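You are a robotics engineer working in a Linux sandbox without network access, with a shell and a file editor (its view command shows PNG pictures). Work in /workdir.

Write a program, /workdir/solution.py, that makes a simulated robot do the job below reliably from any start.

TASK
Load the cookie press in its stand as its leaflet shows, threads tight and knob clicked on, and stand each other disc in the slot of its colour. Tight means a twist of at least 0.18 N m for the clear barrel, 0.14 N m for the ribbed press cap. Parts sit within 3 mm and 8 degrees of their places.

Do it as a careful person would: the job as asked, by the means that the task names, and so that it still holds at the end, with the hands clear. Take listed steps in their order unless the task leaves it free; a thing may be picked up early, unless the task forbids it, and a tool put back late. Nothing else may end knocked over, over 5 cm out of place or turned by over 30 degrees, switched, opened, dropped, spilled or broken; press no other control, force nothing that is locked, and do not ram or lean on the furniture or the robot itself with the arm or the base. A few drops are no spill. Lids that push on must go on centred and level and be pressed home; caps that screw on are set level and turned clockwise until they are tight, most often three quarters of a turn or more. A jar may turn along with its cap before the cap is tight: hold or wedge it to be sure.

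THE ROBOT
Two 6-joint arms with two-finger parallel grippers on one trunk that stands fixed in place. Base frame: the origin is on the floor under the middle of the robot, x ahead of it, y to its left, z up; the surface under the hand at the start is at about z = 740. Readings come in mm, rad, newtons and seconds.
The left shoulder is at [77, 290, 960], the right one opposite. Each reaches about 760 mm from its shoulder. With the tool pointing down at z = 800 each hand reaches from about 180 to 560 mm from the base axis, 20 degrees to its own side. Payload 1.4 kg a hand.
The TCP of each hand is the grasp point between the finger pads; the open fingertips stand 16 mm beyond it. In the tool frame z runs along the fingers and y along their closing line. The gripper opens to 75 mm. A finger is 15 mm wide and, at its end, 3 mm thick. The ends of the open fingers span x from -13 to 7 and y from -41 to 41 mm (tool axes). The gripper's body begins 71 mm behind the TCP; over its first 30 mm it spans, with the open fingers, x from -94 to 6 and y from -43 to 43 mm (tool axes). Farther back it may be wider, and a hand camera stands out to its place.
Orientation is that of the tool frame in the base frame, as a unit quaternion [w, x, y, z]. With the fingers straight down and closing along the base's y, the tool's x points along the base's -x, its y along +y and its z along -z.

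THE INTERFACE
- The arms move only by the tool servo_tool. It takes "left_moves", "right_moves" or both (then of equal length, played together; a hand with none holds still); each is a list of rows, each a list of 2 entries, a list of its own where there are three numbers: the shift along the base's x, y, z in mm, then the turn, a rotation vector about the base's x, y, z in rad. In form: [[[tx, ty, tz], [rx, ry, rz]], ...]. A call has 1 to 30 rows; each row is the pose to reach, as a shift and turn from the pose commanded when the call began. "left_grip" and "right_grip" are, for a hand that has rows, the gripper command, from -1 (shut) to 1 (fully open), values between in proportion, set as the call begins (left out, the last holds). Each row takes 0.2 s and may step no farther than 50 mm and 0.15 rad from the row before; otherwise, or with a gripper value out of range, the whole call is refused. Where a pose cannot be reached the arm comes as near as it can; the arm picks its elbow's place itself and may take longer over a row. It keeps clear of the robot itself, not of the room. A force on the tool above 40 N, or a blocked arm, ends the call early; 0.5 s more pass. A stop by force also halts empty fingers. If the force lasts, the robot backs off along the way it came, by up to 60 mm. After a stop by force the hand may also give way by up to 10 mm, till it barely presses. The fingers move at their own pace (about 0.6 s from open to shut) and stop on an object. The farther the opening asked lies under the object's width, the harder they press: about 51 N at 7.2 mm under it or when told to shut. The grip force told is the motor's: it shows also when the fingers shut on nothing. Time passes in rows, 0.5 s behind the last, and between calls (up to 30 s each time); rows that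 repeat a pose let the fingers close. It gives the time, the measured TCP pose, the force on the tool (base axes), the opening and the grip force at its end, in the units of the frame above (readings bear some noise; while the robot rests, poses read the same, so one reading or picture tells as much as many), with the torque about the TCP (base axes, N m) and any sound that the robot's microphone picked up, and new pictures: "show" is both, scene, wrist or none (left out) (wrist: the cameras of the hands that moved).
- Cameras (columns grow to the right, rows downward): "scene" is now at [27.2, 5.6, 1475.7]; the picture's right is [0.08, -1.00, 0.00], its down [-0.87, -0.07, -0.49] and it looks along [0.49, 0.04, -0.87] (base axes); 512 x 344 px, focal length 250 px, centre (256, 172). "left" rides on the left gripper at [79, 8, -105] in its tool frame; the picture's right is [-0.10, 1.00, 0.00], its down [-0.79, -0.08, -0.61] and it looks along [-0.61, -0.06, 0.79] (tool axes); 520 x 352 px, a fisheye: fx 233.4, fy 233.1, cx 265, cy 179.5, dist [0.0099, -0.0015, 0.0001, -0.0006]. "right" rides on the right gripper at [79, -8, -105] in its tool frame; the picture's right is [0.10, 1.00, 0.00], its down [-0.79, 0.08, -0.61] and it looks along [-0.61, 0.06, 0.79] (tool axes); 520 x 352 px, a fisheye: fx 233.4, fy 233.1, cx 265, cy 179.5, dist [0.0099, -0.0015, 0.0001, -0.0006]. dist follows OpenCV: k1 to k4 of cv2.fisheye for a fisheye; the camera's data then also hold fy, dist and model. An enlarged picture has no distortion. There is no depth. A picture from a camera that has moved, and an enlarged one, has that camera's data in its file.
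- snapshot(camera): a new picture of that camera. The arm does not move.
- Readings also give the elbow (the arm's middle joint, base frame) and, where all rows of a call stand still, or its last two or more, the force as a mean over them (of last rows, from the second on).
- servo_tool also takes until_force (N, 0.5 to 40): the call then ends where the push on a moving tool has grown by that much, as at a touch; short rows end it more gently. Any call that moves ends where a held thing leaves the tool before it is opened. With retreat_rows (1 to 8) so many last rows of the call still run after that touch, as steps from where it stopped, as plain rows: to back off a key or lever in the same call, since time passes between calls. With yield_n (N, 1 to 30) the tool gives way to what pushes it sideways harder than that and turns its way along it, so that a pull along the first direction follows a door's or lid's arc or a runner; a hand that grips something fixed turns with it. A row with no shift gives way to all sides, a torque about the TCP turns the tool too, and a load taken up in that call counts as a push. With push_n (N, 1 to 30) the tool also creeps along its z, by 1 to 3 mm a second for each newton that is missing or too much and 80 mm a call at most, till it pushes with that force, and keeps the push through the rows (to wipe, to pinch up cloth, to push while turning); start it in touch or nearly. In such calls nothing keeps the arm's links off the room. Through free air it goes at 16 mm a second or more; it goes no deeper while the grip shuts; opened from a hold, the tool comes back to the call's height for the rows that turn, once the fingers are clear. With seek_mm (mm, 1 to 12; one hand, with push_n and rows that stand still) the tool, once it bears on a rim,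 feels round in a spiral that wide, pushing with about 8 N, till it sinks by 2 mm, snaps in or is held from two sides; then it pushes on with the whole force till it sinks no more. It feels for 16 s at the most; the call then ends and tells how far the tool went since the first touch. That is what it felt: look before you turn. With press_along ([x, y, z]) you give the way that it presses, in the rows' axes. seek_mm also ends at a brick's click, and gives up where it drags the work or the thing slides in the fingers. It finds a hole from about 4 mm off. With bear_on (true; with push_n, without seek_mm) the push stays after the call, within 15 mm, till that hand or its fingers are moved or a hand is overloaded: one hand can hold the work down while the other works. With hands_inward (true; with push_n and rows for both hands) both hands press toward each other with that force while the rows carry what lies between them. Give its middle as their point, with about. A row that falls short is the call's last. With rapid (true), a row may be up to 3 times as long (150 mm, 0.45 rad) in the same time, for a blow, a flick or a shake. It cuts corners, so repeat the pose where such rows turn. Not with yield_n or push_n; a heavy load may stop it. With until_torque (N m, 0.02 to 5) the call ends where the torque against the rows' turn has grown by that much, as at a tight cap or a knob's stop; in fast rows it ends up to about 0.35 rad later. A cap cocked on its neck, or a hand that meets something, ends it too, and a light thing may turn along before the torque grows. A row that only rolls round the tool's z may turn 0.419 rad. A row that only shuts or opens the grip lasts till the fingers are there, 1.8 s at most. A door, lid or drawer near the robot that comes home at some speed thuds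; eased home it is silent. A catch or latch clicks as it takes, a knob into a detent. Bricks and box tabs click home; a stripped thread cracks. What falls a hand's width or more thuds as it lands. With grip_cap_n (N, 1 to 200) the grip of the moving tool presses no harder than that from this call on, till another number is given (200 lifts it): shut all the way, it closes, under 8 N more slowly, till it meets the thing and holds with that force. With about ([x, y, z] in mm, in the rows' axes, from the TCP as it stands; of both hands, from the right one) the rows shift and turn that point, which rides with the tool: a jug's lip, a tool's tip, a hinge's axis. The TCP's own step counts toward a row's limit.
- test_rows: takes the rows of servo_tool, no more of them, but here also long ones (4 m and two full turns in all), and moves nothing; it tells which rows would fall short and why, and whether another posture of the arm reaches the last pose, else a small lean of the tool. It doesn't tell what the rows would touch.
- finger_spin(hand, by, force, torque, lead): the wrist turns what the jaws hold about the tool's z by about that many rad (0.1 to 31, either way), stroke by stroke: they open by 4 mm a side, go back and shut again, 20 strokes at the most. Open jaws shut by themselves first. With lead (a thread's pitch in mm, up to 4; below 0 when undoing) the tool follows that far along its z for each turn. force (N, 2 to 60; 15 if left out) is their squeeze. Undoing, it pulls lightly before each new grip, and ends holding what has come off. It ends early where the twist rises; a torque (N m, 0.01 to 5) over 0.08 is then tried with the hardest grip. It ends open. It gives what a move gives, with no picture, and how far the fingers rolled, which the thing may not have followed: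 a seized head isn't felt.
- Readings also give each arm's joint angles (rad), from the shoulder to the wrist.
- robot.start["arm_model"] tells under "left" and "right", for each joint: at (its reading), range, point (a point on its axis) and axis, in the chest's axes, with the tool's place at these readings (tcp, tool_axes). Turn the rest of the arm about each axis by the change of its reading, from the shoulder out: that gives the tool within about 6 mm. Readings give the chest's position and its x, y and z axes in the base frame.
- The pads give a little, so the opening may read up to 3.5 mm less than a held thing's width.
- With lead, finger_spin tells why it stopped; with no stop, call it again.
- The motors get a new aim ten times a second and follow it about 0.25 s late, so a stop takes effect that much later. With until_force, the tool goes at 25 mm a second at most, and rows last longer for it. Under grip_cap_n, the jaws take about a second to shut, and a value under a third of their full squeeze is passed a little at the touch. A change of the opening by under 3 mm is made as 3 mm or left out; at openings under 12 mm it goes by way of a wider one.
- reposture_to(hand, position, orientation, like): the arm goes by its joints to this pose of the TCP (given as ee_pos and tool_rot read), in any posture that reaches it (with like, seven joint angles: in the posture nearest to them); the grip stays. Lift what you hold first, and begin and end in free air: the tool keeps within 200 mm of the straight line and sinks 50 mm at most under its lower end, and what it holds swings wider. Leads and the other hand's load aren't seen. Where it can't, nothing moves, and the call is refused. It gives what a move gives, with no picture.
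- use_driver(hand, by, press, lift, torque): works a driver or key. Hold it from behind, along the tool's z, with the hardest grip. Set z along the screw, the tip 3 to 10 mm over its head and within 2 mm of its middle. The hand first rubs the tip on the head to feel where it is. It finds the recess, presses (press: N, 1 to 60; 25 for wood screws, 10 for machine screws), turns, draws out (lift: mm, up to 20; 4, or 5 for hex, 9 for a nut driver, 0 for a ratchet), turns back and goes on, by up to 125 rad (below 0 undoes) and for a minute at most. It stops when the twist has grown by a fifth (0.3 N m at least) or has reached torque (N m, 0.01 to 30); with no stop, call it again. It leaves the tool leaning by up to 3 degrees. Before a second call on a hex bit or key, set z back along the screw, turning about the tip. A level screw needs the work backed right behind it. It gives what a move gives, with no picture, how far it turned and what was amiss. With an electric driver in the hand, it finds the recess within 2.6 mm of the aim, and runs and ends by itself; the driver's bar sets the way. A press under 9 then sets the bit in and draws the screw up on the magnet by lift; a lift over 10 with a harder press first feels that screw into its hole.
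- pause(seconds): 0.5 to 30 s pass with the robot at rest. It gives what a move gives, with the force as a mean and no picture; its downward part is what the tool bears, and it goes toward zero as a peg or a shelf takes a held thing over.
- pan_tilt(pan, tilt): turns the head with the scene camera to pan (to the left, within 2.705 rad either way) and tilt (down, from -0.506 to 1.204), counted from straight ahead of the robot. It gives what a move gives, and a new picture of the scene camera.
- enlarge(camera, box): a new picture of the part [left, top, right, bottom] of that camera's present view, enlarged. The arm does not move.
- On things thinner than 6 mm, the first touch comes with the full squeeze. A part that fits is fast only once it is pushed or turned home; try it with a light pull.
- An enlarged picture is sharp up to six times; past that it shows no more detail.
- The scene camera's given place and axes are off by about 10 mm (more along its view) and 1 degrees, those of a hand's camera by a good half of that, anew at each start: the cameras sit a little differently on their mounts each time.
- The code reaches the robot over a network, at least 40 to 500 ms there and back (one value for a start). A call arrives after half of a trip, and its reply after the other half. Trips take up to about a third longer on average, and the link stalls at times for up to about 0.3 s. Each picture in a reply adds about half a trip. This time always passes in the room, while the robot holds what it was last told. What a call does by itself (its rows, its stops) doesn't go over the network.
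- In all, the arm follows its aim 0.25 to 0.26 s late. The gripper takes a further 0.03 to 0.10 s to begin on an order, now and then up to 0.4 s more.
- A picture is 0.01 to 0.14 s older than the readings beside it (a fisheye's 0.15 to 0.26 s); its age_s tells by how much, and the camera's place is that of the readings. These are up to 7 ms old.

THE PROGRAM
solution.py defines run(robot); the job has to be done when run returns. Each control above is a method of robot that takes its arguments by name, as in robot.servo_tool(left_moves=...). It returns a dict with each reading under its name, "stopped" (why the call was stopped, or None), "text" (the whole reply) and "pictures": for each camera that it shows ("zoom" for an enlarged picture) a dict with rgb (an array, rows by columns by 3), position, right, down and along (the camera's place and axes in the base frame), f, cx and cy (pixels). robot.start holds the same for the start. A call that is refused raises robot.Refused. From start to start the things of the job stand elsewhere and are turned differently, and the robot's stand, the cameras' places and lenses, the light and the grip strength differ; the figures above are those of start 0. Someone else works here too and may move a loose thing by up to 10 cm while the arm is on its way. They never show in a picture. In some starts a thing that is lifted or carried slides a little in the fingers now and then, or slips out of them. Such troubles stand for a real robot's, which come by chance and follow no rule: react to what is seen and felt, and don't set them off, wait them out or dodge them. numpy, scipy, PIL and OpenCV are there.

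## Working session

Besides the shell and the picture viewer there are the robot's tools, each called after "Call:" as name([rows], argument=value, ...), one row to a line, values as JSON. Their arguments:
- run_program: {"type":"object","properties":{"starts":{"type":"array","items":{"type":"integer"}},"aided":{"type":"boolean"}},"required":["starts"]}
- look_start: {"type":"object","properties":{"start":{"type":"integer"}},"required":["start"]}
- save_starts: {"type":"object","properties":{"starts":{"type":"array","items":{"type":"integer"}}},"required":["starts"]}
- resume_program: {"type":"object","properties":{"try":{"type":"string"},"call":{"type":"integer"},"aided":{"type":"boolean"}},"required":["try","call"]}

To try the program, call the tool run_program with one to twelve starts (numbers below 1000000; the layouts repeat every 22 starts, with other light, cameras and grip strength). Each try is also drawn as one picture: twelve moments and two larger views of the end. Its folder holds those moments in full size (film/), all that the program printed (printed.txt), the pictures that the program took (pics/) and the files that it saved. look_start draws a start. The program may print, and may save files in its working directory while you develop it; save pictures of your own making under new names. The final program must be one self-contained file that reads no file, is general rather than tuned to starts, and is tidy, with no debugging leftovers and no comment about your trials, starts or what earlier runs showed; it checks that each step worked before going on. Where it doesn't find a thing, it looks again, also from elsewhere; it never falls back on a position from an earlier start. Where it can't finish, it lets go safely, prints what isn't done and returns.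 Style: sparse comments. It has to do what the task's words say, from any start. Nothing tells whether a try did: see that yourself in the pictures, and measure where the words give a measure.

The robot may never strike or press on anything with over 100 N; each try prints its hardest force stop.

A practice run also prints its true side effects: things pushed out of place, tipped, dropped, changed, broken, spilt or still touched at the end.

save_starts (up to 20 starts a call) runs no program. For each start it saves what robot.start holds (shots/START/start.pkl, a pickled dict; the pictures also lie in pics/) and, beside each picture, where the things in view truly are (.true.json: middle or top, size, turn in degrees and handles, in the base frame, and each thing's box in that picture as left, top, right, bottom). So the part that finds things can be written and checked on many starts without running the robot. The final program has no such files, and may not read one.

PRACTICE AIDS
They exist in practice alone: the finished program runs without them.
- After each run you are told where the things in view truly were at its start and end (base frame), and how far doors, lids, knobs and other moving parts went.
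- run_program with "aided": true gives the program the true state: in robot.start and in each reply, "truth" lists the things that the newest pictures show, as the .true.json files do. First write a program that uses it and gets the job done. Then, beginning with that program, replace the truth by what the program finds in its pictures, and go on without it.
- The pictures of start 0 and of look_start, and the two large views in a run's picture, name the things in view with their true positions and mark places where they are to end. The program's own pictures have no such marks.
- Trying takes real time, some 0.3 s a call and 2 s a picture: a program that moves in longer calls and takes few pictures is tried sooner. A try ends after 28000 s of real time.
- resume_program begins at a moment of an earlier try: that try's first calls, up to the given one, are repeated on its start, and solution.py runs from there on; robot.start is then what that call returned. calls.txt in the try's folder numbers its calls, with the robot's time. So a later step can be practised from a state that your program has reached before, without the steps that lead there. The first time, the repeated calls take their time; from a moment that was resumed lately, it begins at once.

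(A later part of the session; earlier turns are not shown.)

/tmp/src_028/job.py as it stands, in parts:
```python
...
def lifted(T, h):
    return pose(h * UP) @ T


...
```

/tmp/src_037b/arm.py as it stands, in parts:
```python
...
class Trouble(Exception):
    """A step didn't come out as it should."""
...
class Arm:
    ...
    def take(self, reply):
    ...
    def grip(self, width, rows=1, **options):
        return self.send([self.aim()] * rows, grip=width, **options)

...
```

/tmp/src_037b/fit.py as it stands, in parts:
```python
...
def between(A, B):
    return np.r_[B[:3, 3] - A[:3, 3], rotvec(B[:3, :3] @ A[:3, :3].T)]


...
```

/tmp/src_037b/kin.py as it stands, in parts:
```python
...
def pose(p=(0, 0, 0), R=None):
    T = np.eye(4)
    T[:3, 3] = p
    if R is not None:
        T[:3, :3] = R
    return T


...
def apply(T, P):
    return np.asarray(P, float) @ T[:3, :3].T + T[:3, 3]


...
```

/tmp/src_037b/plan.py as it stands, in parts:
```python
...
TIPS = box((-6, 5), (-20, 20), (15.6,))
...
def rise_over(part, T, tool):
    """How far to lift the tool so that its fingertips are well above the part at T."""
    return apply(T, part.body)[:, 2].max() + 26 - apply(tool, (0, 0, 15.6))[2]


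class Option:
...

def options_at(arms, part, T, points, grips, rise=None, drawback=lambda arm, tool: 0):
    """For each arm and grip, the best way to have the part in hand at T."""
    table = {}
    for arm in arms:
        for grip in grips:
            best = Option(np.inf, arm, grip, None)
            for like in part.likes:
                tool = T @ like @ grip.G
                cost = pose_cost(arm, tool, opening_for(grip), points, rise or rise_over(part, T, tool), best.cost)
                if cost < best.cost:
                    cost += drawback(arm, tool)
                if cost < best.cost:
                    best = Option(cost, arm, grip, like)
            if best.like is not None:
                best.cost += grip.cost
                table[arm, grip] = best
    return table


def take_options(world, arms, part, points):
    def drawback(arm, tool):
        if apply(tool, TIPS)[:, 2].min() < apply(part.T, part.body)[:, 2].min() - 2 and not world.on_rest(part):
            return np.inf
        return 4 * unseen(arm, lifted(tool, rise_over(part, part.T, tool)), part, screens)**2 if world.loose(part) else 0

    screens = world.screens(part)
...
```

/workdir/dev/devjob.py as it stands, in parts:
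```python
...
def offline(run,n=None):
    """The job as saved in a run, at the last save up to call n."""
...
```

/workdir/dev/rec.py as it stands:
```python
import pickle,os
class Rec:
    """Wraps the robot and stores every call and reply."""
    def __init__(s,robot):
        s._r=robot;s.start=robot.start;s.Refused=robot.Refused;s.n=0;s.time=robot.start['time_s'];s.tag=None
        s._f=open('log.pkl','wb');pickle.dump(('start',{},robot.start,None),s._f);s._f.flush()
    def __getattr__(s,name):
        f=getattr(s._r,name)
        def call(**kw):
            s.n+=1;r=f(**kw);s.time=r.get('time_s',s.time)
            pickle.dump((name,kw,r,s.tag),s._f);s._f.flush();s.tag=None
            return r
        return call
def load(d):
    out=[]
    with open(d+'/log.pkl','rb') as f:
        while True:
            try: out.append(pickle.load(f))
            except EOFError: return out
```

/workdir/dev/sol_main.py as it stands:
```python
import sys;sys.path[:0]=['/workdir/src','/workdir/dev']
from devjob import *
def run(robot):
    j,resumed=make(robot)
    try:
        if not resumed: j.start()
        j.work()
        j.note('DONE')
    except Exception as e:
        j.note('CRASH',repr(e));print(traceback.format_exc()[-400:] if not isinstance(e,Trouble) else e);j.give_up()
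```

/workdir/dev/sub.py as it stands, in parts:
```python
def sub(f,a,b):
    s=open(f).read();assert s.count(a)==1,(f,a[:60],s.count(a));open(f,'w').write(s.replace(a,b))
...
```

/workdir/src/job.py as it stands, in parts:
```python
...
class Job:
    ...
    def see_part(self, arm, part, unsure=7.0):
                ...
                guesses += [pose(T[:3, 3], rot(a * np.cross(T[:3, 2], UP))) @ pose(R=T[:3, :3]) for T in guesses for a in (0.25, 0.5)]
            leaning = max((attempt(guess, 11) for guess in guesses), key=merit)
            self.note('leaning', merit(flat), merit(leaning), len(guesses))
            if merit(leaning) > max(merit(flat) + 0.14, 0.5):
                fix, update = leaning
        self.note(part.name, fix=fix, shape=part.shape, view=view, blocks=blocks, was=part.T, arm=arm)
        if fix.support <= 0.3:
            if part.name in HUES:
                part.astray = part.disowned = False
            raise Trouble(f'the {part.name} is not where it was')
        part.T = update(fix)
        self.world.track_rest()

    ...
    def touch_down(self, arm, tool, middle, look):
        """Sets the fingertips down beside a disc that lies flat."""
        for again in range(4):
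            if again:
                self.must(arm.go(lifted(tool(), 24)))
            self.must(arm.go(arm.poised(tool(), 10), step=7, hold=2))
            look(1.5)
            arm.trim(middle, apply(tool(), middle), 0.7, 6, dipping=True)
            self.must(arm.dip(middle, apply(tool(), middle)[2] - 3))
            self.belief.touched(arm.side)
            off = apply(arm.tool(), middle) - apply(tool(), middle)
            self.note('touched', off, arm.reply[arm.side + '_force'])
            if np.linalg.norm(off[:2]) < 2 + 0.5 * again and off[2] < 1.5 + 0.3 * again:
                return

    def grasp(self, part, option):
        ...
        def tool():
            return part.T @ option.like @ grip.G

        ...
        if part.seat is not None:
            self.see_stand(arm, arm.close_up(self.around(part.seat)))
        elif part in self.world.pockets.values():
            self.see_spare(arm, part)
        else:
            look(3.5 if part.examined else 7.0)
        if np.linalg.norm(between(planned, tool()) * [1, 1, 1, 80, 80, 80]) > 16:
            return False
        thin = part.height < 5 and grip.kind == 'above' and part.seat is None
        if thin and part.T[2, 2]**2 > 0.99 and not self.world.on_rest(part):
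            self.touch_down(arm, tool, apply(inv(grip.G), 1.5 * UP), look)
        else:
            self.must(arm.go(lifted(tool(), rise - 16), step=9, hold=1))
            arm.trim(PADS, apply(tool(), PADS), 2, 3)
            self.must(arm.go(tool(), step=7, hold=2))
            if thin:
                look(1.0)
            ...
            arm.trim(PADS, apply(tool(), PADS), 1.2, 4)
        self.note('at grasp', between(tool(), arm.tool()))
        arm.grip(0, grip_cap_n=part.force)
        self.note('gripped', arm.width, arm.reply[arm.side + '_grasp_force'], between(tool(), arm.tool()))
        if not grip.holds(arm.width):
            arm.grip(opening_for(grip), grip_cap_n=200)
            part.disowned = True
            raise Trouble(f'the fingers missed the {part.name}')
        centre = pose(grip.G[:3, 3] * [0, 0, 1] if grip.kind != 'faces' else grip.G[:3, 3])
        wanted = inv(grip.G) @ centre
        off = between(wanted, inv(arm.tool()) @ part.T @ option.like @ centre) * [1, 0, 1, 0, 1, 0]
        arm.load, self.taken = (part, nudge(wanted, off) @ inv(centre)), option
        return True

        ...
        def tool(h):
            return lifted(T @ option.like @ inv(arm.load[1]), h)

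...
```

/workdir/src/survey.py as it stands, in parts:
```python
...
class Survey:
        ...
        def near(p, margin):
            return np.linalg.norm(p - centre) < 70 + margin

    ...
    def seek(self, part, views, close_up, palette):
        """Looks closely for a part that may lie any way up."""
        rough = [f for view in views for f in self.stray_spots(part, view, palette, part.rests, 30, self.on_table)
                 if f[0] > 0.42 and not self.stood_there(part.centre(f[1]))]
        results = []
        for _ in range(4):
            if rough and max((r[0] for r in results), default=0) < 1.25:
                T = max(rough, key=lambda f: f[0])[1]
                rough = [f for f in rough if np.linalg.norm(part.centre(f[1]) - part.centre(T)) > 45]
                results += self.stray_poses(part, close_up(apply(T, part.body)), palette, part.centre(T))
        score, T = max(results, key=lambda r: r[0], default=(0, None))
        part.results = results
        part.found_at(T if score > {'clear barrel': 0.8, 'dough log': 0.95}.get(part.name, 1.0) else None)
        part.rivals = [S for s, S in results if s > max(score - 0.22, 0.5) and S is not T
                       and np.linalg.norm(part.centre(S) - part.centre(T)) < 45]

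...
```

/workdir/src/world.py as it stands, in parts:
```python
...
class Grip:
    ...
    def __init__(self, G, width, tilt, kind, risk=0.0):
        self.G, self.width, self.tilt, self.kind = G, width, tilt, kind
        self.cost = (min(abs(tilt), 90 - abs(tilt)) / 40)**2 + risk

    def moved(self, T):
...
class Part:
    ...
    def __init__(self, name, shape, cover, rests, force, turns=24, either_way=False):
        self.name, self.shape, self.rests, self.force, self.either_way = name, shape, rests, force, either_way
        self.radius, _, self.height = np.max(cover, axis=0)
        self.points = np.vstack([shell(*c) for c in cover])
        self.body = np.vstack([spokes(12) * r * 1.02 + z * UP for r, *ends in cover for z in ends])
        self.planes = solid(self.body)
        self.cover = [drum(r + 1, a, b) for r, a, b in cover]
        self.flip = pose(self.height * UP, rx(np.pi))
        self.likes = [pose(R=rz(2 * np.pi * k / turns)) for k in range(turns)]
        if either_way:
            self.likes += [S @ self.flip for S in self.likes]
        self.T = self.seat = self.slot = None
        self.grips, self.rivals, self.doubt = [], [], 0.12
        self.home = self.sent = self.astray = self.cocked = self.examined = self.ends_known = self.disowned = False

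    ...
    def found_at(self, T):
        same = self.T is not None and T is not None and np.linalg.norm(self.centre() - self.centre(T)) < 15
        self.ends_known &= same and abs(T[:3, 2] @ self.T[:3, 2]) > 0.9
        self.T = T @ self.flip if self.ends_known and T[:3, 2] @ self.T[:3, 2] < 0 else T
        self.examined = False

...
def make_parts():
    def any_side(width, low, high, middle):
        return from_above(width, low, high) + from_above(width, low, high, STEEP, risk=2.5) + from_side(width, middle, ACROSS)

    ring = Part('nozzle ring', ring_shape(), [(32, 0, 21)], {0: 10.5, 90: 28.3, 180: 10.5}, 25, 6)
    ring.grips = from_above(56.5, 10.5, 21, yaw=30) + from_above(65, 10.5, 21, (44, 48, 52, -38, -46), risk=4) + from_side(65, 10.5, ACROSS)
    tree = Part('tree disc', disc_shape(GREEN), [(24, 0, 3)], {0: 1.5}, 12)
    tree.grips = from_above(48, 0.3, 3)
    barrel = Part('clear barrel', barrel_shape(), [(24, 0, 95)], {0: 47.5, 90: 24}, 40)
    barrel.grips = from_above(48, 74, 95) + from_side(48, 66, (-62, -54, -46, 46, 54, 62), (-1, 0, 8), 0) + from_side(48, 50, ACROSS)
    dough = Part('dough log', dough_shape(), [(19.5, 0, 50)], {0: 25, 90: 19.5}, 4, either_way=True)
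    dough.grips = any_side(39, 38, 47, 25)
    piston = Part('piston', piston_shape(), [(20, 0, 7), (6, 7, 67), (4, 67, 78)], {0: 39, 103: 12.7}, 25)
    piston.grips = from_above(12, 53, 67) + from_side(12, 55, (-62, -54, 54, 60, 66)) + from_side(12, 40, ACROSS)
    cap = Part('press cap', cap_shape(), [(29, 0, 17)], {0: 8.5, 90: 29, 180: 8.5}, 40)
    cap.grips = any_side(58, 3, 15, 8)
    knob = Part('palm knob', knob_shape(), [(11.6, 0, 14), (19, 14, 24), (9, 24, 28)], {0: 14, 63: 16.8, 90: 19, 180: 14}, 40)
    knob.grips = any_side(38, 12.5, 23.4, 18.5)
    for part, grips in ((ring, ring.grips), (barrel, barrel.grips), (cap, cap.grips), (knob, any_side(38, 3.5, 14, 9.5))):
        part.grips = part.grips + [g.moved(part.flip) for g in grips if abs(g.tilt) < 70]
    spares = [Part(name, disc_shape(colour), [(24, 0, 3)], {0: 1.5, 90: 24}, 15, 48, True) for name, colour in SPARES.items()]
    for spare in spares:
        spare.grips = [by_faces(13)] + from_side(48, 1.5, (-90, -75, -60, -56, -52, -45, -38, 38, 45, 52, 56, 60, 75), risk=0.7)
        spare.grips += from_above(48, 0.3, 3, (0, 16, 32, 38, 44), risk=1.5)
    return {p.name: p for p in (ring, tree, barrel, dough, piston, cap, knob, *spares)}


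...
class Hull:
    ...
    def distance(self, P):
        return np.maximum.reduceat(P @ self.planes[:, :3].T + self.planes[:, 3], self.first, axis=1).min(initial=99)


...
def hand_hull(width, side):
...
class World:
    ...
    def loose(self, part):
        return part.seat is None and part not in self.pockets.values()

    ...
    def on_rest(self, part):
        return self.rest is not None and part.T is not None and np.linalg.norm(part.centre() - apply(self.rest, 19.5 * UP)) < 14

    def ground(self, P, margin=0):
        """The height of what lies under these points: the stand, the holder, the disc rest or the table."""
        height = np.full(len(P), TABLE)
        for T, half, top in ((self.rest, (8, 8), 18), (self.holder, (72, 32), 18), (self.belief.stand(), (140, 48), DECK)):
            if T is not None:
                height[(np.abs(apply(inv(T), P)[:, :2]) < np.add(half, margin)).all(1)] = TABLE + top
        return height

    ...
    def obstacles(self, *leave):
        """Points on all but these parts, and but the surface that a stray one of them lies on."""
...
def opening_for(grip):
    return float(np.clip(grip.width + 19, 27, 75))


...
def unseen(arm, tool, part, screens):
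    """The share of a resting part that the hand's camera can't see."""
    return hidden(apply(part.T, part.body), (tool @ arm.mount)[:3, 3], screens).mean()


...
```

```bash
cd /workdir; . dev/env; cat > /tmp/q.py <<'E'
from devjob import *
j,log=offline('037_start75',373);w=j.world;p=w.parts['piston'];pts=w.obstacles(p);arm=j.arms[1]
for n in (376,380):
    arm.take(log[n][2]);T=arm.tool();print(T.round(2))
    hull=hand_hull(31,'right');P=apply(inv(T),pts);near=np.where(np.abs(P-(0,0,-60)).max(1)<170)[0]
    d=np.array([hull.distance(P[i][None]) for i in near]);o=near[np.argsort(d)[:4]];print(np.sort(d)[:4].round(1),pts[o].round(),P[o].round())
    print('lowest hull',(apply(T,hull.corners)[:,2]).min(), 'piston',hull.distance(apply(inv(T)@p.T,p.points)))
print([(x['name'],x['centre']) for x in log[373][2]['truth']])
E
python3 /tmp/q.py; ls runs/037_start75/fits | grep "^37[13]"; ls runs/037_start75/film
```

```text
[[ -0.54   0.58   0.61 406.85]
 [  0.77   0.64   0.06 -77.51]
 [ -0.35   0.5   -0.79 785.79]
 [  0.     0.     0.     1.  ]]
[ 1.1  2.4  3.7  3.8] [[401. -84. 763.]
 [408. -89. 763.]
 [395. -38. 861.]
 [406. -77. 763.]] [[  6. -19.  14.]
 [ -1. -18.  18.]
 [ 10.  56. -64.]
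 [  8. -12.  18.]]
lowest hull 762.4351090046271 piston 4.6005120535473445
[[ -0.54   0.58   0.61 406.87]
 [  0.76   0.64   0.06 -77.92]
 [ -0.35   0.5   -0.79 785.13]
 [  0.     0.     0.     1.  ]]
[ 1.3  1.8  3.9  4.4] [[401. -84. 763.]
 [408. -89. 763.]
 [389. -35. 861.]
 [406. -77. 763.]] [[  6. -18.  14.]
 [ -1. -18.  17.]
 [ 16.  55. -68.]
 [  8. -11.  17.]]
lowest hull 761.7776616032072 piston 5.190366952869731
[('slate press stand', [457.0, 56.0, 755.0]), ('nozzle ring', [406.0, -12.0, 772.0]), ('tree disc', [406.0, -12.0, 770.0]), ('chilled dough log', [406.0, -12.0, 797.0]), ('press piston', [427.0, -83.0, 766.0]), ('star disc', [632.0, 40.0, 769.0]), ('heart disc', [628.0, 112.0, 769.0]), ('fish disc', [634.0, 4.0, 769.0]), ('shell disc', [630.0, 76.0, 769.0]), ('clear barrel', [406.0, -12.0, 819.0]), ('ribbed press cap', [588.0, -275.0, 748.0]), ('black palm knob', [634.0, -126.0, 754.0]), ('dough coaster', [425.0, -285.0, 742.0]), ('white disc holder', [631.0, 58.0, 749.0]), ('cookie press leaflet', [799.0, -69.0, 873.0]), ('disc rest', [425.0, 320.0, 749.0])]
371_71_piston.jpg
373_72_piston.jpg
00_0s.png
01_40s.png
02_77s.png
03_112s.png
04_159s.png
05_230s.png
06_360s.png
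07_499s.png
08_660s.png
09_759s.png
10_818s.png
11_900s.png
```

```bash
cd /workdir; . dev/env; python3 - <<'E'
from sub import sub
sub('src/world.py','''(-90, -75, -60, -56, -52, -45, -38, 38, 45, 52, 56, 60, 75)''','''(-90, -75, -60, -52, -45, -38, 38, 45, 52, 60, 75)''')
sub('src/plan.py','''drawback=lambda arm, tool: 0):''','''drawback=lambda arm, grip, tool: 0):''')
sub('src/plan.py','''cost += drawback(arm, tool)''','''cost += drawback(arm, grip, tool)''')
sub('src/plan.py','''    def drawback(arm, tool):
        if apply(tool, TIPS)[:, 2].min() < apply(part.T, part.body)[:, 2].min() - 2 and not world.on_rest(part):
            return np.inf
''','''    def drawback(arm, grip, tool):
        corners = apply(tool, hand_hull(int(opening_for(grip)), arm.side).corners)
        too_low = apply(tool, TIPS)[:, 2].min() < apply(part.T, part.body)[:, 2].min() - 2 and not world.on_rest(part)
        if too_low or part.astray and (corners[:, 2] < world.ground(corners) - 3).any():
            return np.inf
''')
sub('src/job.py','''        thin = part.height < 5 and''','''        grip.failures += part.astray
        thin = part.height < 5 and''')
sub('src/job.py','''            for _ in range(4):
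                if abs(between(tool(), arm.tool())[2]) > (0.9 if thin else 2):
''','''            for again in range(4):
                if again and between(tool(), arm.tool())[2] > 9:
                    raise Trouble(f'the hand does not get down to the {part.name}')
                if abs(between(tool(), arm.tool())[2]) > (0.9 if thin else 2):
''')
sub('src/job.py','''        centre = pose(grip.G[:3, 3] * [0, 0, 1]''','''        grip.failures = 0
        centre = pose(grip.G[:3, 3] * [0, 0, 1]''')
sub('src/world.py','''        self.cost = (min(abs(tilt), 90 - abs(tilt)) / 40)**2 + risk
''','''        self.cost, self.failures = (min(abs(tilt), 90 - abs(tilt)) / 40)**2 + risk, 0
''')
sub('src/plan.py','''        return 4 * unseen(arm, lifted(tool, rise_over(part, part.T, tool)), part, screens)**2 if world.loose(part) else 0
''','''        blind = world.loose(part) and unseen(arm, lifted(tool, rise_over(part, part.T, tool)), part, screens)
        return 4 * blind**2 + 4 * grip.failures
''')
sub('src/world.py','''self.grips, self.rivals, self.doubt = [], [], 0.12''','''self.grips, self.rivals, self.doubt, self.hunts = [], [], 0.12, 0''')
sub('src/survey.py','''        part.found_at(T if score > {'clear barrel': 0.8, 'dough log': 0.95}.get(part.name, 1.0) else None)
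''','''        needed = {'clear barrel': 0.8, 'dough log': 0.95}.get(part.name, 1.0) - 0.08 * min(part.hunts, 2)
        part.found_at(T if score > needed else None)
''')
sub('src/job.py','''        part.disowned = False
        raise Trouble(f'the {part.name} is not in sight')''','''        part.disowned, part.hunts = False, part.hunts + 1
        raise Trouble(f'the {part.name} is not in sight')''')
E
OMP_NUM_THREADS=1 python3 dev/t_map.py 037_start75:373:piston | head -2; python3 dev/build.py; cp solution.py /tmp/solution_038.py; wc solution.py
```

```text
037_start75 373 [426. -85. 765.] True {} False
   ['r side -90 6.0', 'r side -75 5.8', 'r side 90 8.3']
twice: set()
unused: []
long lines: 9 lines: 2552
  2552  15412 118284 solution.py
```

```bash
cd /workdir; cp dev/sol_main.py solution.py; cp -r src /tmp/src_038
```

```text
(no output)
```

Call:
run_program(starts=[100,101,102,103,104,105,106,107,108,109,110,111], aided=true)

```text
start 100: the program ran to its end; ended at 604 s after 352 calls; force stops 0; side effects: none; picture: runs/038_start100/film.png
truly, at the start (base frame, mm): slate press stand middle [343.0, -40.0, 755.0], turned 97.0 degrees; nozzle ring middle [536.0, 163.0, 750.0], turned -5.0 degrees; tree disc middle [367.0, 222.0, 759.0], turned -109.0 degrees; chilled dough log middle [428.0, -226.0, 765.0], turned 101.0 degrees; press piston middle [587.0, -268.0, 779.0], turned -39.0 degrees; heart disc middle [476.0, 82.0, 769.0], turned 11.0 degrees; fish disc middle [497.0, -24.0, 769.0], turned 11.0 degrees; shell disc middle [483.0, 47.0, 769.0], turned 11.0 degrees; clear barrel middle [604.0, 39.0, 764.0], turned 169.0 degrees; ribbed press cap middle [465.0, -147.0, 748.0], turned 63.0 degrees; black palm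 knob middle [305.0, -257.0, 754.0], turned -166.0 degrees; disc rest middle [367.0, 222.0, 749.0], turned 71.0 degrees; white disc holder middle [487.0, 29.0, 749.0], turned -79.0 degrees; purple lead middle [365.0, 370.0, 742.0]; dough coaster middle [375.0, -385.0, 742.0], turned 90.0 degrees; purple round plug middle [463.0, 344.0, 746.0], turned -90.0 degrees
truly, at the end (base frame, mm): slate press stand middle [343.0, -40.0, 755.0], turned 97.0 degrees; nozzle ring middle [354.0, -125.0, 772.0], turned -25.0 degrees; tree disc middle [354.0, -126.0, 770.0], turned -153.0 degrees; chilled dough log middle [354.0, -125.0, 797.0], turned 122.0 degrees; star disc middle [343.0, -36.0, 772.0], turned 7.0 degrees; heart disc middle [339.0, -1.0, 772.0], turned -172.0 degrees; fish disc middle [333.0, 34.0, 772.0], turned -173.0 degrees; shell disc middle [330.0, 69.0, 772.0], turned -172.0 degrees; clear barrel middle [354.0, -125.0, 819.0], turned -5.0 degrees; ribbed press cap middle [354.0, -125.0, 864.0], turned -19.0 degrees; black palm knob middle [354.0, -125.0, 902.0], turned -144.0 degrees; blue lead middle [365.0, 486.0, 742.0]; purple lead middle [365.0, 370.0, 742.0]; dough coaster middle [375.0, -385.0, 742.0], turned 90.0 degrees; blue round plug middle [463.0, 460.0, 746.0], turned -90.0 degrees; blue flat plug middle [462.0, 512.0, 745.0], turned -90.0 degrees

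start 101: the program ran to its end; ended at 613 s after 362 calls; force stops 0; side effects: none; picture: runs/038_start101/film.png
truly, at the start (base frame, mm): slate press stand middle [421.0, -9.0, 755.0], turned -83.0 degrees; nozzle ring middle [285.0, 311.0, 750.0], turned -60.0 degrees; tree disc middle [274.0, 199.0, 759.0], turned -59.0 degrees; chilled dough log middle [466.0, -194.0, 765.0], turned -77.0 degrees; press piston middle [610.0, -347.0, 779.0], turned -67.0 degrees; star disc middle [548.0, -115.0, 769.0], turned 1.0 degrees; heart disc middle [546.0, -43.0, 769.0], turned 1.0 degrees; fish disc middle [549.0, -151.0, 769.0], turned 1.0 degrees; shell disc middle [547.0, -79.0, 769.0], turned 1.0 degrees; clear barrel middle [438.0, 252.0, 764.0], turned -16.0 degrees; ribbed press cap middle [267.0, -108.0, 748.0], turned 33.0 degrees; black palm knob middle [291.0, -193.0, 754.0], turned -16.0 degrees; dough coaster middle [325.0, -335.0, 742.0], turned 90.0 degrees; disc rest middle [274.0, 199.0, 749.0], turned 121.0 degrees; purple round plug middle [413.0, 394.0, 746.0], turned -90.0 degrees; purple lead middle [315.0, 420.0, 742.0]
truly, at the end (base frame, mm): slate press stand middle [422.0, -9.0, 755.0], turned -83.0 degrees; nozzle ring middle [411.0, 75.0, 772.0], turned -145.0 degrees; tree disc middle [411.0, 76.0, 770.0], turned -54.0 degrees; chilled dough log middle [410.0, 75.0, 797.0], turned -76.0 degrees; press piston middle [411.0, 75.0, 861.0], turned -17.0 degrees; star disc middle [423.0, -14.0, 772.0], turned 7.0 degrees; heart disc middle [427.0, -49.0, 772.0], turned -173.0 degrees; fish disc middle [430.0, -83.0, 772.0], turned -173.0 degrees; shell disc middle [436.0, -118.0, 772.0], turned -173.0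 degrees; clear barrel middle [411.0, 75.0, 819.0], turned 16.0 degrees; ribbed press cap middle [411.0, 75.0, 864.0], turned 96.0 degrees; black palm knob middle [411.0, 75.0, 902.0], turned 5.0 degrees; purple lead middle [315.0, 420.0, 742.0]; blue lead middle [314.0, 536.0, 742.0]; dough coaster middle [325.0, -335.0, 742.0], turned 90.0 degrees; blue round plug middle [413.0, 510.0, 746.0], turned -90.0 degrees

start 102: the program ran to its end; ended at 607 s after 368 calls; force stops 0; side effects: none; picture: runs/038_start102/film.png
truly, at the start (base frame, mm): slate press stand middle [359.0, -54.0, 755.0], turned 92.0 degrees; nozzle ring middle [647.0, 366.0, 750.0], turned 73.0 degrees; tree disc middle [389.0, 336.0, 759.0], turned -98.0 degrees; chilled dough log middle [525.0, 4.0, 765.0], turned -116.0 degrees; press piston middle [574.0, -219.0, 779.0], turned -151.0 degrees; star disc middle [518.0, 123.0, 769.0], turned -29.0 degrees; heart disc middle [553.0, 186.0, 769.0], turned -29.0 degrees; fish disc middle [501.0, 92.0, 769.0], turned -29.0 degrees; shell disc middle [536.0, 155.0, 769.0], turned -29.0 degrees; clear barrel middle [395.0, 177.0, 764.0], turned 119.0 degrees; ribbed press cap middle [608.0, -9.0, 748.0], turned -177.0 degrees; black palm knob middle [707.0, -280.0, 754.0], turned -87.0 degrees; purple lead middle [415.0, 470.0, 742.0]; blue lead middle [415.0, 586.0, 742.0]; disc rest middle [389.0, 336.0, 749.0], turned 82.0 degrees; dough coaster middle [425.0, -285.0, 742.0], turned 90.0 degrees
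truly, at the end (base frame, mm): slate press stand middle [359.0, -54.0, 755.0], turned 92.0 degrees; nozzle ring middle [362.0, -139.0, 772.0], turned -29.0 degrees; tree disc middle [361.0, -138.0, 770.0], turned -175.0 degrees; chilled dough log middle [362.0, -139.0, 797.0], turned -148.0 degrees; press piston middle [362.0, -138.0, 861.0], turned -136.0 degrees; star disc middle [360.0, -48.0, 772.0], turned 2.0 degrees; heart disc middle [356.0, -14.0, 772.0], turned -178.0 degrees; fish disc middle [357.0, 22.0, 772.0], turned -178.0 degrees; shell disc middle [354.0, 56.0, 772.0], turned -178.0 degrees; clear barrel middle [362.0, -139.0, 819.0], turned 19.0 degrees; ribbed press cap middle [362.0, -139.0, 864.0], turned -179.0 degrees; black palm knob middle [362.0, -138.0, 902.0], turned -55.0 degrees; purple lead middle [415.0, 470.0, 742.0]; disc rest middle [389.0, 336.0, 749.0], turned 82.0 degrees; blue lead middle [415.0, 586.0, 742.0]; dough coaster middle [425.0, -285.0, 742.0], turned 90.0 degrees

start 103: the program ran to its end; ended at 688 s after 414 calls; force stops 0; side effects: none; picture: runs/038_start103/film.png
truly, at the start (base frame, mm): slate press stand middle [405.0, 15.0, 755.0], turned -90.0 degrees; nozzle ring middle [522.0, 162.0, 750.0], turned 11.0 degrees; tree disc middle [444.0, 370.0, 759.0], turned -91.0 degrees; chilled dough log middle [457.0, -206.0, 765.0], turned -154.0 degrees; press piston middle [349.0, -212.0, 779.0], turned -101.0 degrees; star disc middle [505.0, 5.0, 769.0], turned -4.0 degrees; heart disc middle [510.0, 77.0, 769.0], turned -4.0 degrees; fish disc middle [503.0, -31.0, 769.0], turned -4.0 degrees; clear barrel middle [390.0, 223.0, 764.0], turned 174.0 degrees; ribbed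 press cap middle [285.0, 96.0, 748.0], turned 103.0 degrees; black palm knob middle [608.0, -250.0, 754.0], turned -66.0 degrees; dough coaster middle [325.0, -285.0, 742.0], turned 90.0 degrees; disc rest middle [444.0, 370.0, 749.0], turned 89.0 degrees; white disc holder middle [507.0, 23.0, 749.0], turned -94.0 degrees; purple round plug middle [413.0, 444.0, 746.0], turned -90.0 degrees; purple lead middle [315.0, 470.0, 742.0]
truly, at the end (base frame, mm): slate press stand middle [405.0, 15.0, 755.0], turned -90.0 degrees; nozzle ring middle [405.0, 100.0, 772.0], turned 29.0 degrees; tree disc middle [406.0, 100.0, 770.0], turned -47.0 degrees; chilled dough log middle [405.0, 100.0, 797.0], turned -110.0 degrees; press piston middle [405.0, 100.0, 861.0], turned -72.0 degrees; star disc middle [404.0, 10.0, 772.0], turned 0.0 degrees; heart disc middle [405.0, -25.0, 772.0], turned -180.0 degrees; fish disc middle [404.0, -60.0, 772.0], turned 180.0 degrees; shell disc middle [406.0, -95.0, 772.0], turned -180.0 degrees; clear barrel middle [405.0, 100.0, 819.0], turned -73.0 degrees; ribbed press cap middle [405.0, 100.0, 864.0], turned 157.0 degrees; black palm knob middle [405.0, 100.0, 902.0], turned -23.0 degrees; purple lead middle [315.0, 470.0, 742.0]; blue lead middle [315.0, 586.0, 742.0]; dough coaster middle [325.0, -285.0, 742.0], turned 90.0 degrees; purple round plug middle [413.0, 444.0, 746.0], turned -90.0 degrees

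start 104: the program ran to its end; ended at 685 s after 352 calls; force stops 0; side effects: none; picture: runs/038_start104/film.png
truly, at the start (base frame, mm): slate press stand middle [418.0, -34.0, 755.0], turned -83.0 degrees; nozzle ring middle [572.0, 207.0, 750.0], turned 158.0 degrees; tree disc middle [325.0, 281.0, 759.0], turned -97.0 degrees; chilled dough log middle [300.0, -304.0, 765.0], turned -165.0 degrees; press piston middle [583.0, -154.0, 779.0], turned -134.0 degrees; star disc middle [581.0, -35.0, 769.0], turned 32.0 degrees; heart disc middle [543.0, 25.0, 769.0], turned 32.0 degrees; fish disc middle [601.0, -66.0, 769.0], turned 32.0 degrees; shell disc middle [562.0, -5.0, 769.0], turned 32.0 degrees; clear barrel middle [470.0, 287.0, 764.0], turned 121.0 degrees; ribbed press cap middle [572.0, -293.0, 748.0], turned 49.0 degrees; black palm knob middle [453.0, -354.0, 754.0], turned 3.0 degrees; disc rest middle [325.0, 281.0, 749.0], turned 83.0 degrees; dough coaster middle [375.0, -335.0, 742.0], turned 90.0 degrees; white disc holder middle [572.0, -20.0, 749.0], turned -58.0 degrees; purple lead middle [365.0, 420.0, 742.0]
truly, at the end (base frame, mm): slate press stand middle [418.0, -34.0, 755.0], turned -83.0 degrees; nozzle ring middle [408.0, 50.0, 772.0], turned 95.0 degrees; tree disc middle [409.0, 50.0, 770.0], turned -138.0 degrees; chilled dough log middle [409.0, 50.0, 797.0], turned -147.0 degrees; press piston middle [409.0, 50.0, 861.0], turned -99.0 degrees; star disc middle [420.0, -40.0, 772.0], turned -173.0 degrees; heart disc middle [424.0, -74.0, 772.0], turned -173.0 degrees; fish disc middle [426.0, -109.0, 772.0], turned -173.0 degrees; shell disc middle [431.0, -144.0, 772.0], turned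 -173.0 degrees; clear barrel middle [408.0, 50.0, 819.0], turned -165.0 degrees; ribbed press cap middle [408.0, 50.0, 864.0], turned 97.0 degrees; black palm knob middle [409.0, 50.0, 902.0], turned 54.0 degrees; purple lead middle [365.0, 420.0, 742.0]; blue lead middle [365.0, 536.0, 742.0]; disc rest middle [325.0, 281.0, 749.0], turned 83.0 degrees; dough coaster middle [375.0, -335.0, 742.0], turned 90.0 degrees

start 105: the program ran to its end; ended at 693 s after 404 calls; force stops 0; side effects: none; picture: runs/038_start105/film.png
truly, at the start (base frame, mm): slate press stand middle [414.0, -34.0, 755.0], turned -80.0 degrees; nozzle ring middle [281.0, 72.0, 750.0], turned -170.0 degrees; tree disc middle [393.0, 339.0, 759.0], turned -75.0 degrees; chilled dough log middle [222.0, -254.0, 765.0], turned 179.0 degrees; press piston middle [294.0, -198.0, 779.0], turned -171.0 degrees; heart disc middle [542.0, 124.0, 769.0], turned 0.0 degrees; fish disc middle [542.0, 16.0, 769.0], turned 0.0 degrees; shell disc middle [542.0, 88.0, 769.0], turned 0.0 degrees; clear barrel middle [294.0, 237.0, 764.0], turned -12.0 degrees; ribbed press cap middle [450.0, -247.0, 748.0], turned -145.0 degrees; black palm knob middle [297.0, -63.0, 754.0], turned 95.0 degrees; disc rest middle [393.0, 339.0, 749.0], turned 105.0 degrees; dough coaster middle [325.0, -285.0, 742.0], turned 90.0 degrees; white disc holder middle [542.0, 70.0, 749.0], turned -90.0 degrees; purple round plug middle [413.0, 444.0, 746.0], turned -90.0 degrees; purple lead middle [315.0, 470.0, 742.0]
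truly, at the end (base frame, mm): slate press stand middle [414.0, -34.0, 755.0], turned -80.0 degrees; nozzle ring middle [398.0, 49.0, 772.0], turned -141.0 degrees; tree disc middle [398.0, 50.0, 770.0], turned -98.0 degrees; chilled dough log middle [399.0, 49.0, 797.0], turned -76.0 degrees; press piston middle [399.0, 49.0, 861.0], turned -176.0 degrees; star disc middle [415.0, -39.0, 772.0], turned 10.0 degrees; heart disc middle [420.0, -73.0, 772.0], turned 11.0 degrees; fish disc middle [427.0, -108.0, 772.0], turned -170.0 degrees; shell disc middle [435.0, -142.0, 772.0], turned -170.0 degrees; clear barrel middle [398.0, 49.0, 819.0], turned 132.0 degrees; ribbed press cap middle [398.0, 49.0, 864.0], turned -121.0 degrees; black palm knob middle [399.0, 49.0, 902.0], turned 121.0 degrees; purple lead middle [315.0, 470.0, 742.0]; blue lead middle [315.0, 586.0, 742.0]; dough coaster middle [325.0, -285.0, 742.0], turned 90.0 degrees; purple round plug middle [413.0, 444.0, 746.0], turned -90.0 degrees

start 106: the program ran to its end; ended at 771 s after 392 calls; force stops 0; side effects: none; picture: runs/038_start106/film.png
truly, at the start (base frame, mm): slate press stand middle [427.0, -10.0, 755.0], turned -89.0 degrees; nozzle ring middle [315.0, 97.0, 750.0], turned 78.0 degrees; tree disc middle [331.0, 281.0, 759.0], turned -100.0 degrees; chilled dough log middle [318.0, -231.0, 765.0], turned 155.0 degrees; press piston middle [599.0, -262.0, 779.0], turned 99.0 degrees; star disc middle [581.0, -55.0, 769.0], turned 21.0 degrees; heart disc middle [555.0, 12.0, 769.0], turned 21.0 degrees; fish disc middle [594.0, -89.0, 769.0], turned 21.0 degrees; shell disc middle [568.0, -21.0, 769.0], turned 21.0 degrees; clear barrel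 middle [516.0, 272.0, 764.0], turned 15.0 degrees; ribbed press cap middle [570.0, -184.0, 748.0], turned 168.0 degrees; black palm knob middle [424.0, -240.0, 754.0], turned -55.0 degrees; disc rest middle [331.0, 281.0, 749.0], turned 80.0 degrees; dough coaster middle [375.0, -335.0, 742.0], turned 90.0 degrees; white disc holder middle [574.0, -38.0, 749.0], turned -69.0 degrees; purple lead middle [365.0, 420.0, 742.0]
truly, at the end (base frame, mm): slate press stand middle [428.0, -10.0, 755.0], turned -89.0 degrees; nozzle ring middle [426.0, 75.0, 772.0], turned 29.0 degrees; tree disc middle [425.0, 75.0, 770.0], turned -117.0 degrees; chilled dough log middle [426.0, 75.0, 797.0], turned 123.0 degrees; star disc middle [427.0, -14.0, 772.0], turned 2.0 degrees; heart disc middle [427.0, -50.0, 772.0], turned -179.0 degrees; fish disc middle [428.0, -85.0, 772.0], turned -179.0 degrees; shell disc middle [428.0, -120.0, 772.0], turned -179.0 degrees; clear barrel middle [426.0, 75.0, 819.0], turned 147.0 degrees; ribbed press cap middle [426.0, 75.0, 864.0], turned -163.0 degrees; black palm knob middle [426.0, 75.0, 902.0], turned -26.0 degrees; purple lead middle [365.0, 420.0, 742.0]; blue lead middle [365.0, 536.0, 742.0]; dough coaster middle [375.0, -335.0, 742.0], turned 90.0 degrees; disc rest middle [331.0, 281.0, 749.0], turned 80.0 degrees; purple flat plug middle [462.0, 446.0, 745.0], turned -90.0 degrees

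start 107: the program ran to its end; ended at 973 s after 490 calls; force stops 0; side effects: none; picture: runs/038_start107/film.png
truly, at the start (base frame, mm): slate press stand middle [453.0, -152.0, 755.0], turned -100.0 degrees; nozzle ring middle [592.0, 27.0, 750.0], turned -130.0 degrees; tree disc middle [331.0, 100.0, 759.0], turned -83.0 degrees; chilled dough log middle [317.0, -215.0, 765.0], turned 68.0 degrees; press piston middle [548.0, -342.0, 779.0], turned 2.0 degrees; star disc middle [601.0, -148.0, 769.0], turned 10.0 degrees; heart disc middle [589.0, -77.0, 769.0], turned 10.0 degrees; fish disc middle [607.0, -183.0, 769.0], turned 10.0 degrees; shell disc middle [595.0, -112.0, 769.0], turned 10.0 degrees; clear barrel middle [569.0, 155.0, 764.0], turned 88.0 degrees; ribbed press cap middle [530.0, -430.0, 748.0], turned 138.0 degrees; black palm knob middle [331.0, -279.0, 754.0], turned -82.0 degrees; disc rest middle [331.0, 100.0, 749.0], turned 97.0 degrees; dough coaster middle [375.0, -435.0, 742.0], turned 90.0 degrees; white disc holder middle [598.0, -130.0, 749.0], turned -80.0 degrees; purple lead middle [365.0, 320.0, 742.0]
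truly, at the end (base frame, mm): slate press stand middle [453.0, -152.0, 755.0], turned -100.0 degrees; nozzle ring middle [468.0, -68.0, 772.0], turned -162.0 degrees; tree disc middle [468.0, -67.0, 770.0], turned -109.0 degrees; chilled dough log middle [467.0, -67.0, 797.0], turned 88.0 degrees; press piston middle [468.0, -68.0, 861.0], turned 38.0 degrees; star disc middle [451.0, -157.0, 772.0], turned -10.0 degrees; heart disc middle [447.0, -191.0, 772.0], turned 170.0 degrees; fish disc middle [439.0, -225.0, 772.0], turned 170.0 degrees; shell disc middle [434.0, -260.0, 772.0], turned 170.0 degrees; clear barrel middle [468.0, -68.0, 819.0], turned 6.0 degrees; ribbed press cap middle [468.0, -68.0, 864.0], turned -171.0 degrees; black palm knob middle [468.0, -68.0, 902.0], turned -47.0 degrees; blue lead middle [365.0, 436.0, 742.0]; dough coaster middle [375.0, -435.0, 742.0], turned 90.0 degrees; purple lead middle [365.0, 320.0, 742.0]; blue flat plug middle [462.0, 462.0, 745.0], turned -90.0 degrees

start 108: the program ran to its end; ended at 608 s after 364 calls; force stops 0; side effects: none; picture: runs/038_start108/film.png
truly, at the start (base frame, mm): slate press stand middle [459.0, -78.0, 755.0], turned 97.0 degrees; nozzle ring middle [317.0, 167.0, 750.0], turned -30.0 degrees; tree disc middle [363.0, 307.0, 759.0], turned -107.0 degrees; chilled dough log middle [417.0, -264.0, 768.0], turned 163.0 degrees; press piston middle [330.0, -202.0, 779.0], turned -141.0 degrees; star disc middle [590.0, -55.0, 769.0], turned 6.0 degrees; heart disc middle [583.0, 17.0, 769.0], turned 6.0 degrees; shell disc middle [586.0, -19.0, 769.0], turned 6.0 degrees; clear barrel middle [577.0, 228.0, 764.0], turned -100.0 degrees; ribbed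 press cap middle [339.0, -21.0, 748.0], turned 173.0 degrees; black palm knob middle [467.0, -328.0, 754.0], turned -175.0 degrees; dough coaster middle [389.0, -296.0, 742.0], turned 87.0 degrees; disc rest middle [363.0, 307.0, 749.0], turned 73.0 degrees; white disc holder middle [588.0, -37.0, 749.0], turned -84.0 degrees; purple lead middle [365.0, 420.0, 742.0]; purple round plug middle [463.0, 394.0, 746.0], turned -90.0 degrees
truly, at the end (base frame, mm): slate press stand middle [459.0, -78.0, 755.0], turned 97.0 degrees; nozzle ring middle [469.0, -162.0, 772.0], turned -85.0 degrees; chilled dough log middle [470.0, -162.0, 797.0], turned 173.0 degrees; press piston middle [469.0, -162.0, 861.0], turned -136.0 degrees; star disc middle [459.0, -73.0, 772.0], turned -172.0 degrees; heart disc middle [456.0, -38.0, 772.0], turned -173.0 degrees; fish disc middle [449.0, -3.0, 772.0], turned -173.0 degrees; shell disc middle [445.0, 31.0, 772.0], turned -173.0 degrees; clear barrel middle [469.0, -162.0, 819.0], turned 82.0 degrees; ribbed press cap middle [469.0, -162.0, 864.0], turned 148.0 degrees; black palm knob middle [469.0, -162.0, 902.0], turned -138.0 degrees; purple lead middle [365.0, 420.0, 742.0]; blue lead middle [365.0, 536.0, 742.0]; disc rest middle [363.0, 307.0, 749.0], turned 73.0 degrees; dough coaster middle [389.0, -296.0, 742.0], turned 87.0 degrees; purple flat plug middle [462.0, 446.0, 745.0], turned -90.0 degrees

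start 109: the program ran to its end; ended at 551 s after 293 calls; force stops 0; side effects: none; picture: runs/038_start109/film.png
truly, at the start (base frame, mm): slate press stand middle [366.0, -15.0, 755.0], turned -89.0 degrees; nozzle ring middle [222.0, 37.0, 750.0], turned -113.0 degrees; tree disc middle [236.0, 294.0, 759.0], turned -99.0 degrees; chilled dough log middle [302.0, -203.0, 765.0], turned 3.0 degrees; press piston middle [329.0, 192.0, 779.0], turned 167.0 degrees; star disc middle [481.0, -113.0, 769.0], turned 7.0 degrees; heart disc middle [473.0, -41.0, 769.0], turned 7.0 degrees; fish disc middle [485.0, -149.0, 769.0], turned 7.0 degrees; shell disc middle [477.0, -77.0, 769.0], turned 7.0 degrees; clear barrel middle [461.0, 222.0, 764.0], turned -108.0 degrees; ribbed press cap middle [215.0, -195.0, 748.0], turned -140.0 degrees; black palm knob middle [251.0, -88.0, 754.0], turned 65.0 degrees; dough coaster middle [275.0, -335.0, 742.0], turned 90.0 degrees; disc rest middle [236.0, 294.0, 749.0], turned 81.0 degrees; white disc holder middle [479.0, -95.0, 749.0], turned -83.0 degrees; purple round plug middle [363.0, 394.0, 746.0], turned -90.0 degrees
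truly, at the end (base frame, mm): slate press stand middle [366.0, -15.0, 755.0], turned -89.0 degrees; nozzle ring middle [365.0, 71.0, 772.0], turned 149.0 degrees; tree disc middle [365.0, 70.0, 770.0], turned -87.0 degrees; chilled dough log middle [364.0, 71.0, 797.0], turned 33.0 degrees; press piston middle [366.0, 71.0, 861.0], turned 153.0 degrees; star disc middle [481.0, -113.0, 769.0], turned 7.0 degrees; heart disc middle [473.0, -41.0, 769.0], turned 7.0 degrees; fish disc middle [485.0, -149.0, 769.0], turned 7.0 degrees; shell disc middle [477.0, -77.0, 769.0], turned 7.0 degrees; clear barrel middle [365.0, 71.0, 819.0], turned 140.0 degrees; ribbed press cap middle [215.0, -195.0, 748.0], turned -140.0 degrees; black palm knob middle [251.0, -88.0, 754.0], turned 65.0 degrees; purple lead middle [265.0, 420.0, 742.0]; blue lead middle [265.0, 536.0, 742.0]; disc rest middle [236.0, 294.0, 749.0], turned 81.0 degrees; dough coaster middle [275.0, -335.0, 742.0], turned 90.0 degrees
the hand does not get down to the press cap

start 110: the program ran to its end; ended at 729 s after 426 calls; force stops 0; side effects: none; picture: runs/038_start110/film.png
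truly, at the start (base frame, mm): slate press stand middle [440.0, -141.0, 755.0], turned -94.0 degrees; nozzle ring middle [344.0, 68.0, 750.0], turned 84.0 degrees; tree disc middle [421.0, 259.0, 759.0], turned -122.0 degrees; chilled dough log middle [583.0, -228.0, 765.0], turned 139.0 degrees; press piston middle [328.0, -225.0, 779.0], turned -128.0 degrees; star disc middle [569.0, -21.0, 769.0], turned 16.0 degrees; heart disc middle [549.0, 49.0, 769.0], turned 16.0 degrees; fish disc middle [578.0, -55.0, 769.0], turned 16.0 degrees; shell disc middle [559.0, 14.0, 769.0], turned 16.0 degrees; clear barrel middle [548.0, 233.0, 764.0], turned 40.0 degrees; ribbed press cap middle [307.0, -130.0, 748.0], turned 177.0 degrees; black palm knob middle [541.0, -138.0, 754.0], turned 88.0 degrees; dough coaster middle [375.0, -335.0, 742.0], turned 90.0 degrees; disc rest middle [421.0, 259.0, 749.0], turned 58.0 degrees; white disc holder middle [564.0, -3.0, 749.0], turned -74.0 degrees; purple lead middle [365.0, 420.0, 742.0]
truly, at the end (base frame, mm): slate press stand middle [440.0, -141.0, 755.0], turned -94.0 degrees; nozzle ring middle [445.0, -56.0, 772.0], turned 84.0 degrees; chilled dough log middle [446.0, -56.0, 797.0], turned 137.0 degrees; press piston middle [446.0, -56.0, 861.0], turned -118.0 degrees; star disc middle [440.0, -146.0, 772.0], turned 177.0 degrees; heart disc middle [436.0, -180.0, 772.0], turned -5.0 degrees; fish disc middle [434.0, -215.0, 772.0], turned 176.0 degrees; shell disc middle [431.0, -251.0, 772.0], turned 176.0 degrees; clear barrel middle [445.0, -56.0, 819.0], turned 84.0 degrees; ribbed press cap middle [445.0, -56.0, 864.0], turned 157.0 degrees; black palm knob middle [446.0, -56.0, 902.0], turned 100.0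 degrees; purple lead middle [365.0, 420.0, 742.0]; blue lead middle [364.0, 536.0, 742.0]; dough coaster middle [375.0, -335.0, 742.0], turned 90.0 degrees; purple flat plug middle [462.0, 446.0, 745.0], turned -90.0 degrees; purple round plug middle [463.0, 394.0, 746.0], turned -90.0 degrees

start 111: the program ran to its end; ended at 1158 s after 547 calls; force stops 0; side effects: none; picture: runs/038_start111/film.png
truly, at the start (base frame, mm): slate press stand middle [618.0, 103.0, 755.0], turned -101.0 degrees; nozzle ring middle [450.0, -41.0, 750.0], turned -143.0 degrees; tree disc middle [493.0, 98.0, 759.0], turned -77.0 degrees; chilled dough log middle [440.0, -289.0, 765.0], turned -23.0 degrees; press piston middle [525.0, -321.0, 779.0], turned -174.0 degrees; star disc middle [561.0, -223.0, 769.0], turned -3.0 degrees; heart disc middle [564.0, -151.0, 769.0], turned -3.0 degrees; fish disc middle [559.0, -259.0, 769.0], turned -3.0 degrees; shell disc middle [563.0, -187.0, 769.0], turned -3.0 degrees; clear barrel middle [392.0, 191.0, 764.0], turned -120.0 degrees; ribbed press cap middle [708.0, -199.0, 748.0], turned 1.0 degrees; black palm knob middle [567.0, -388.0, 754.0], turned -61.0 degrees; disc rest middle [493.0, 98.0, 749.0], turned 103.0 degrees; dough coaster middle [475.0, -435.0, 742.0], turned 90.0 degrees; purple lead middle [465.0, 320.0, 742.0]; purple round plug middle [563.0, 294.0, 746.0], turned -90.0 degrees
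truly, at the end (base frame, mm): slate press stand middle [618.0, 103.0, 755.0], turned -101.0 degrees; nozzle ring middle [634.0, 186.0, 772.0], turned -102.0 degrees; tree disc middle [634.0, 185.0, 770.0], turned -91.0 degrees; chilled dough log middle [635.0, 186.0, 797.0], turned 42.0 degrees; press piston middle [635.0, 186.0, 861.0], turned -109.0 degrees; star disc middle [616.0, 98.0, 772.0], turned -11.0 degrees; heart disc middle [612.0, 63.0, 772.0], turned -11.0 degrees; fish disc middle [604.0, 29.0, 772.0], turned -10.0 degrees; shell disc middle [596.0, -6.0, 772.0], turned -11.0 degrees; clear barrel middle [634.0, 186.0, 819.0], turned 5.0 degrees; ribbed press cap middle [634.0, 186.0, 864.0], turned 34.0 degrees; black palm knob middle [635.0, 186.0, 902.0], turned 19.0 degrees; blue lead middle [464.0, 436.0, 742.0]; dough coaster middle [475.0, -435.0, 742.0], turned 90.0 degrees
```

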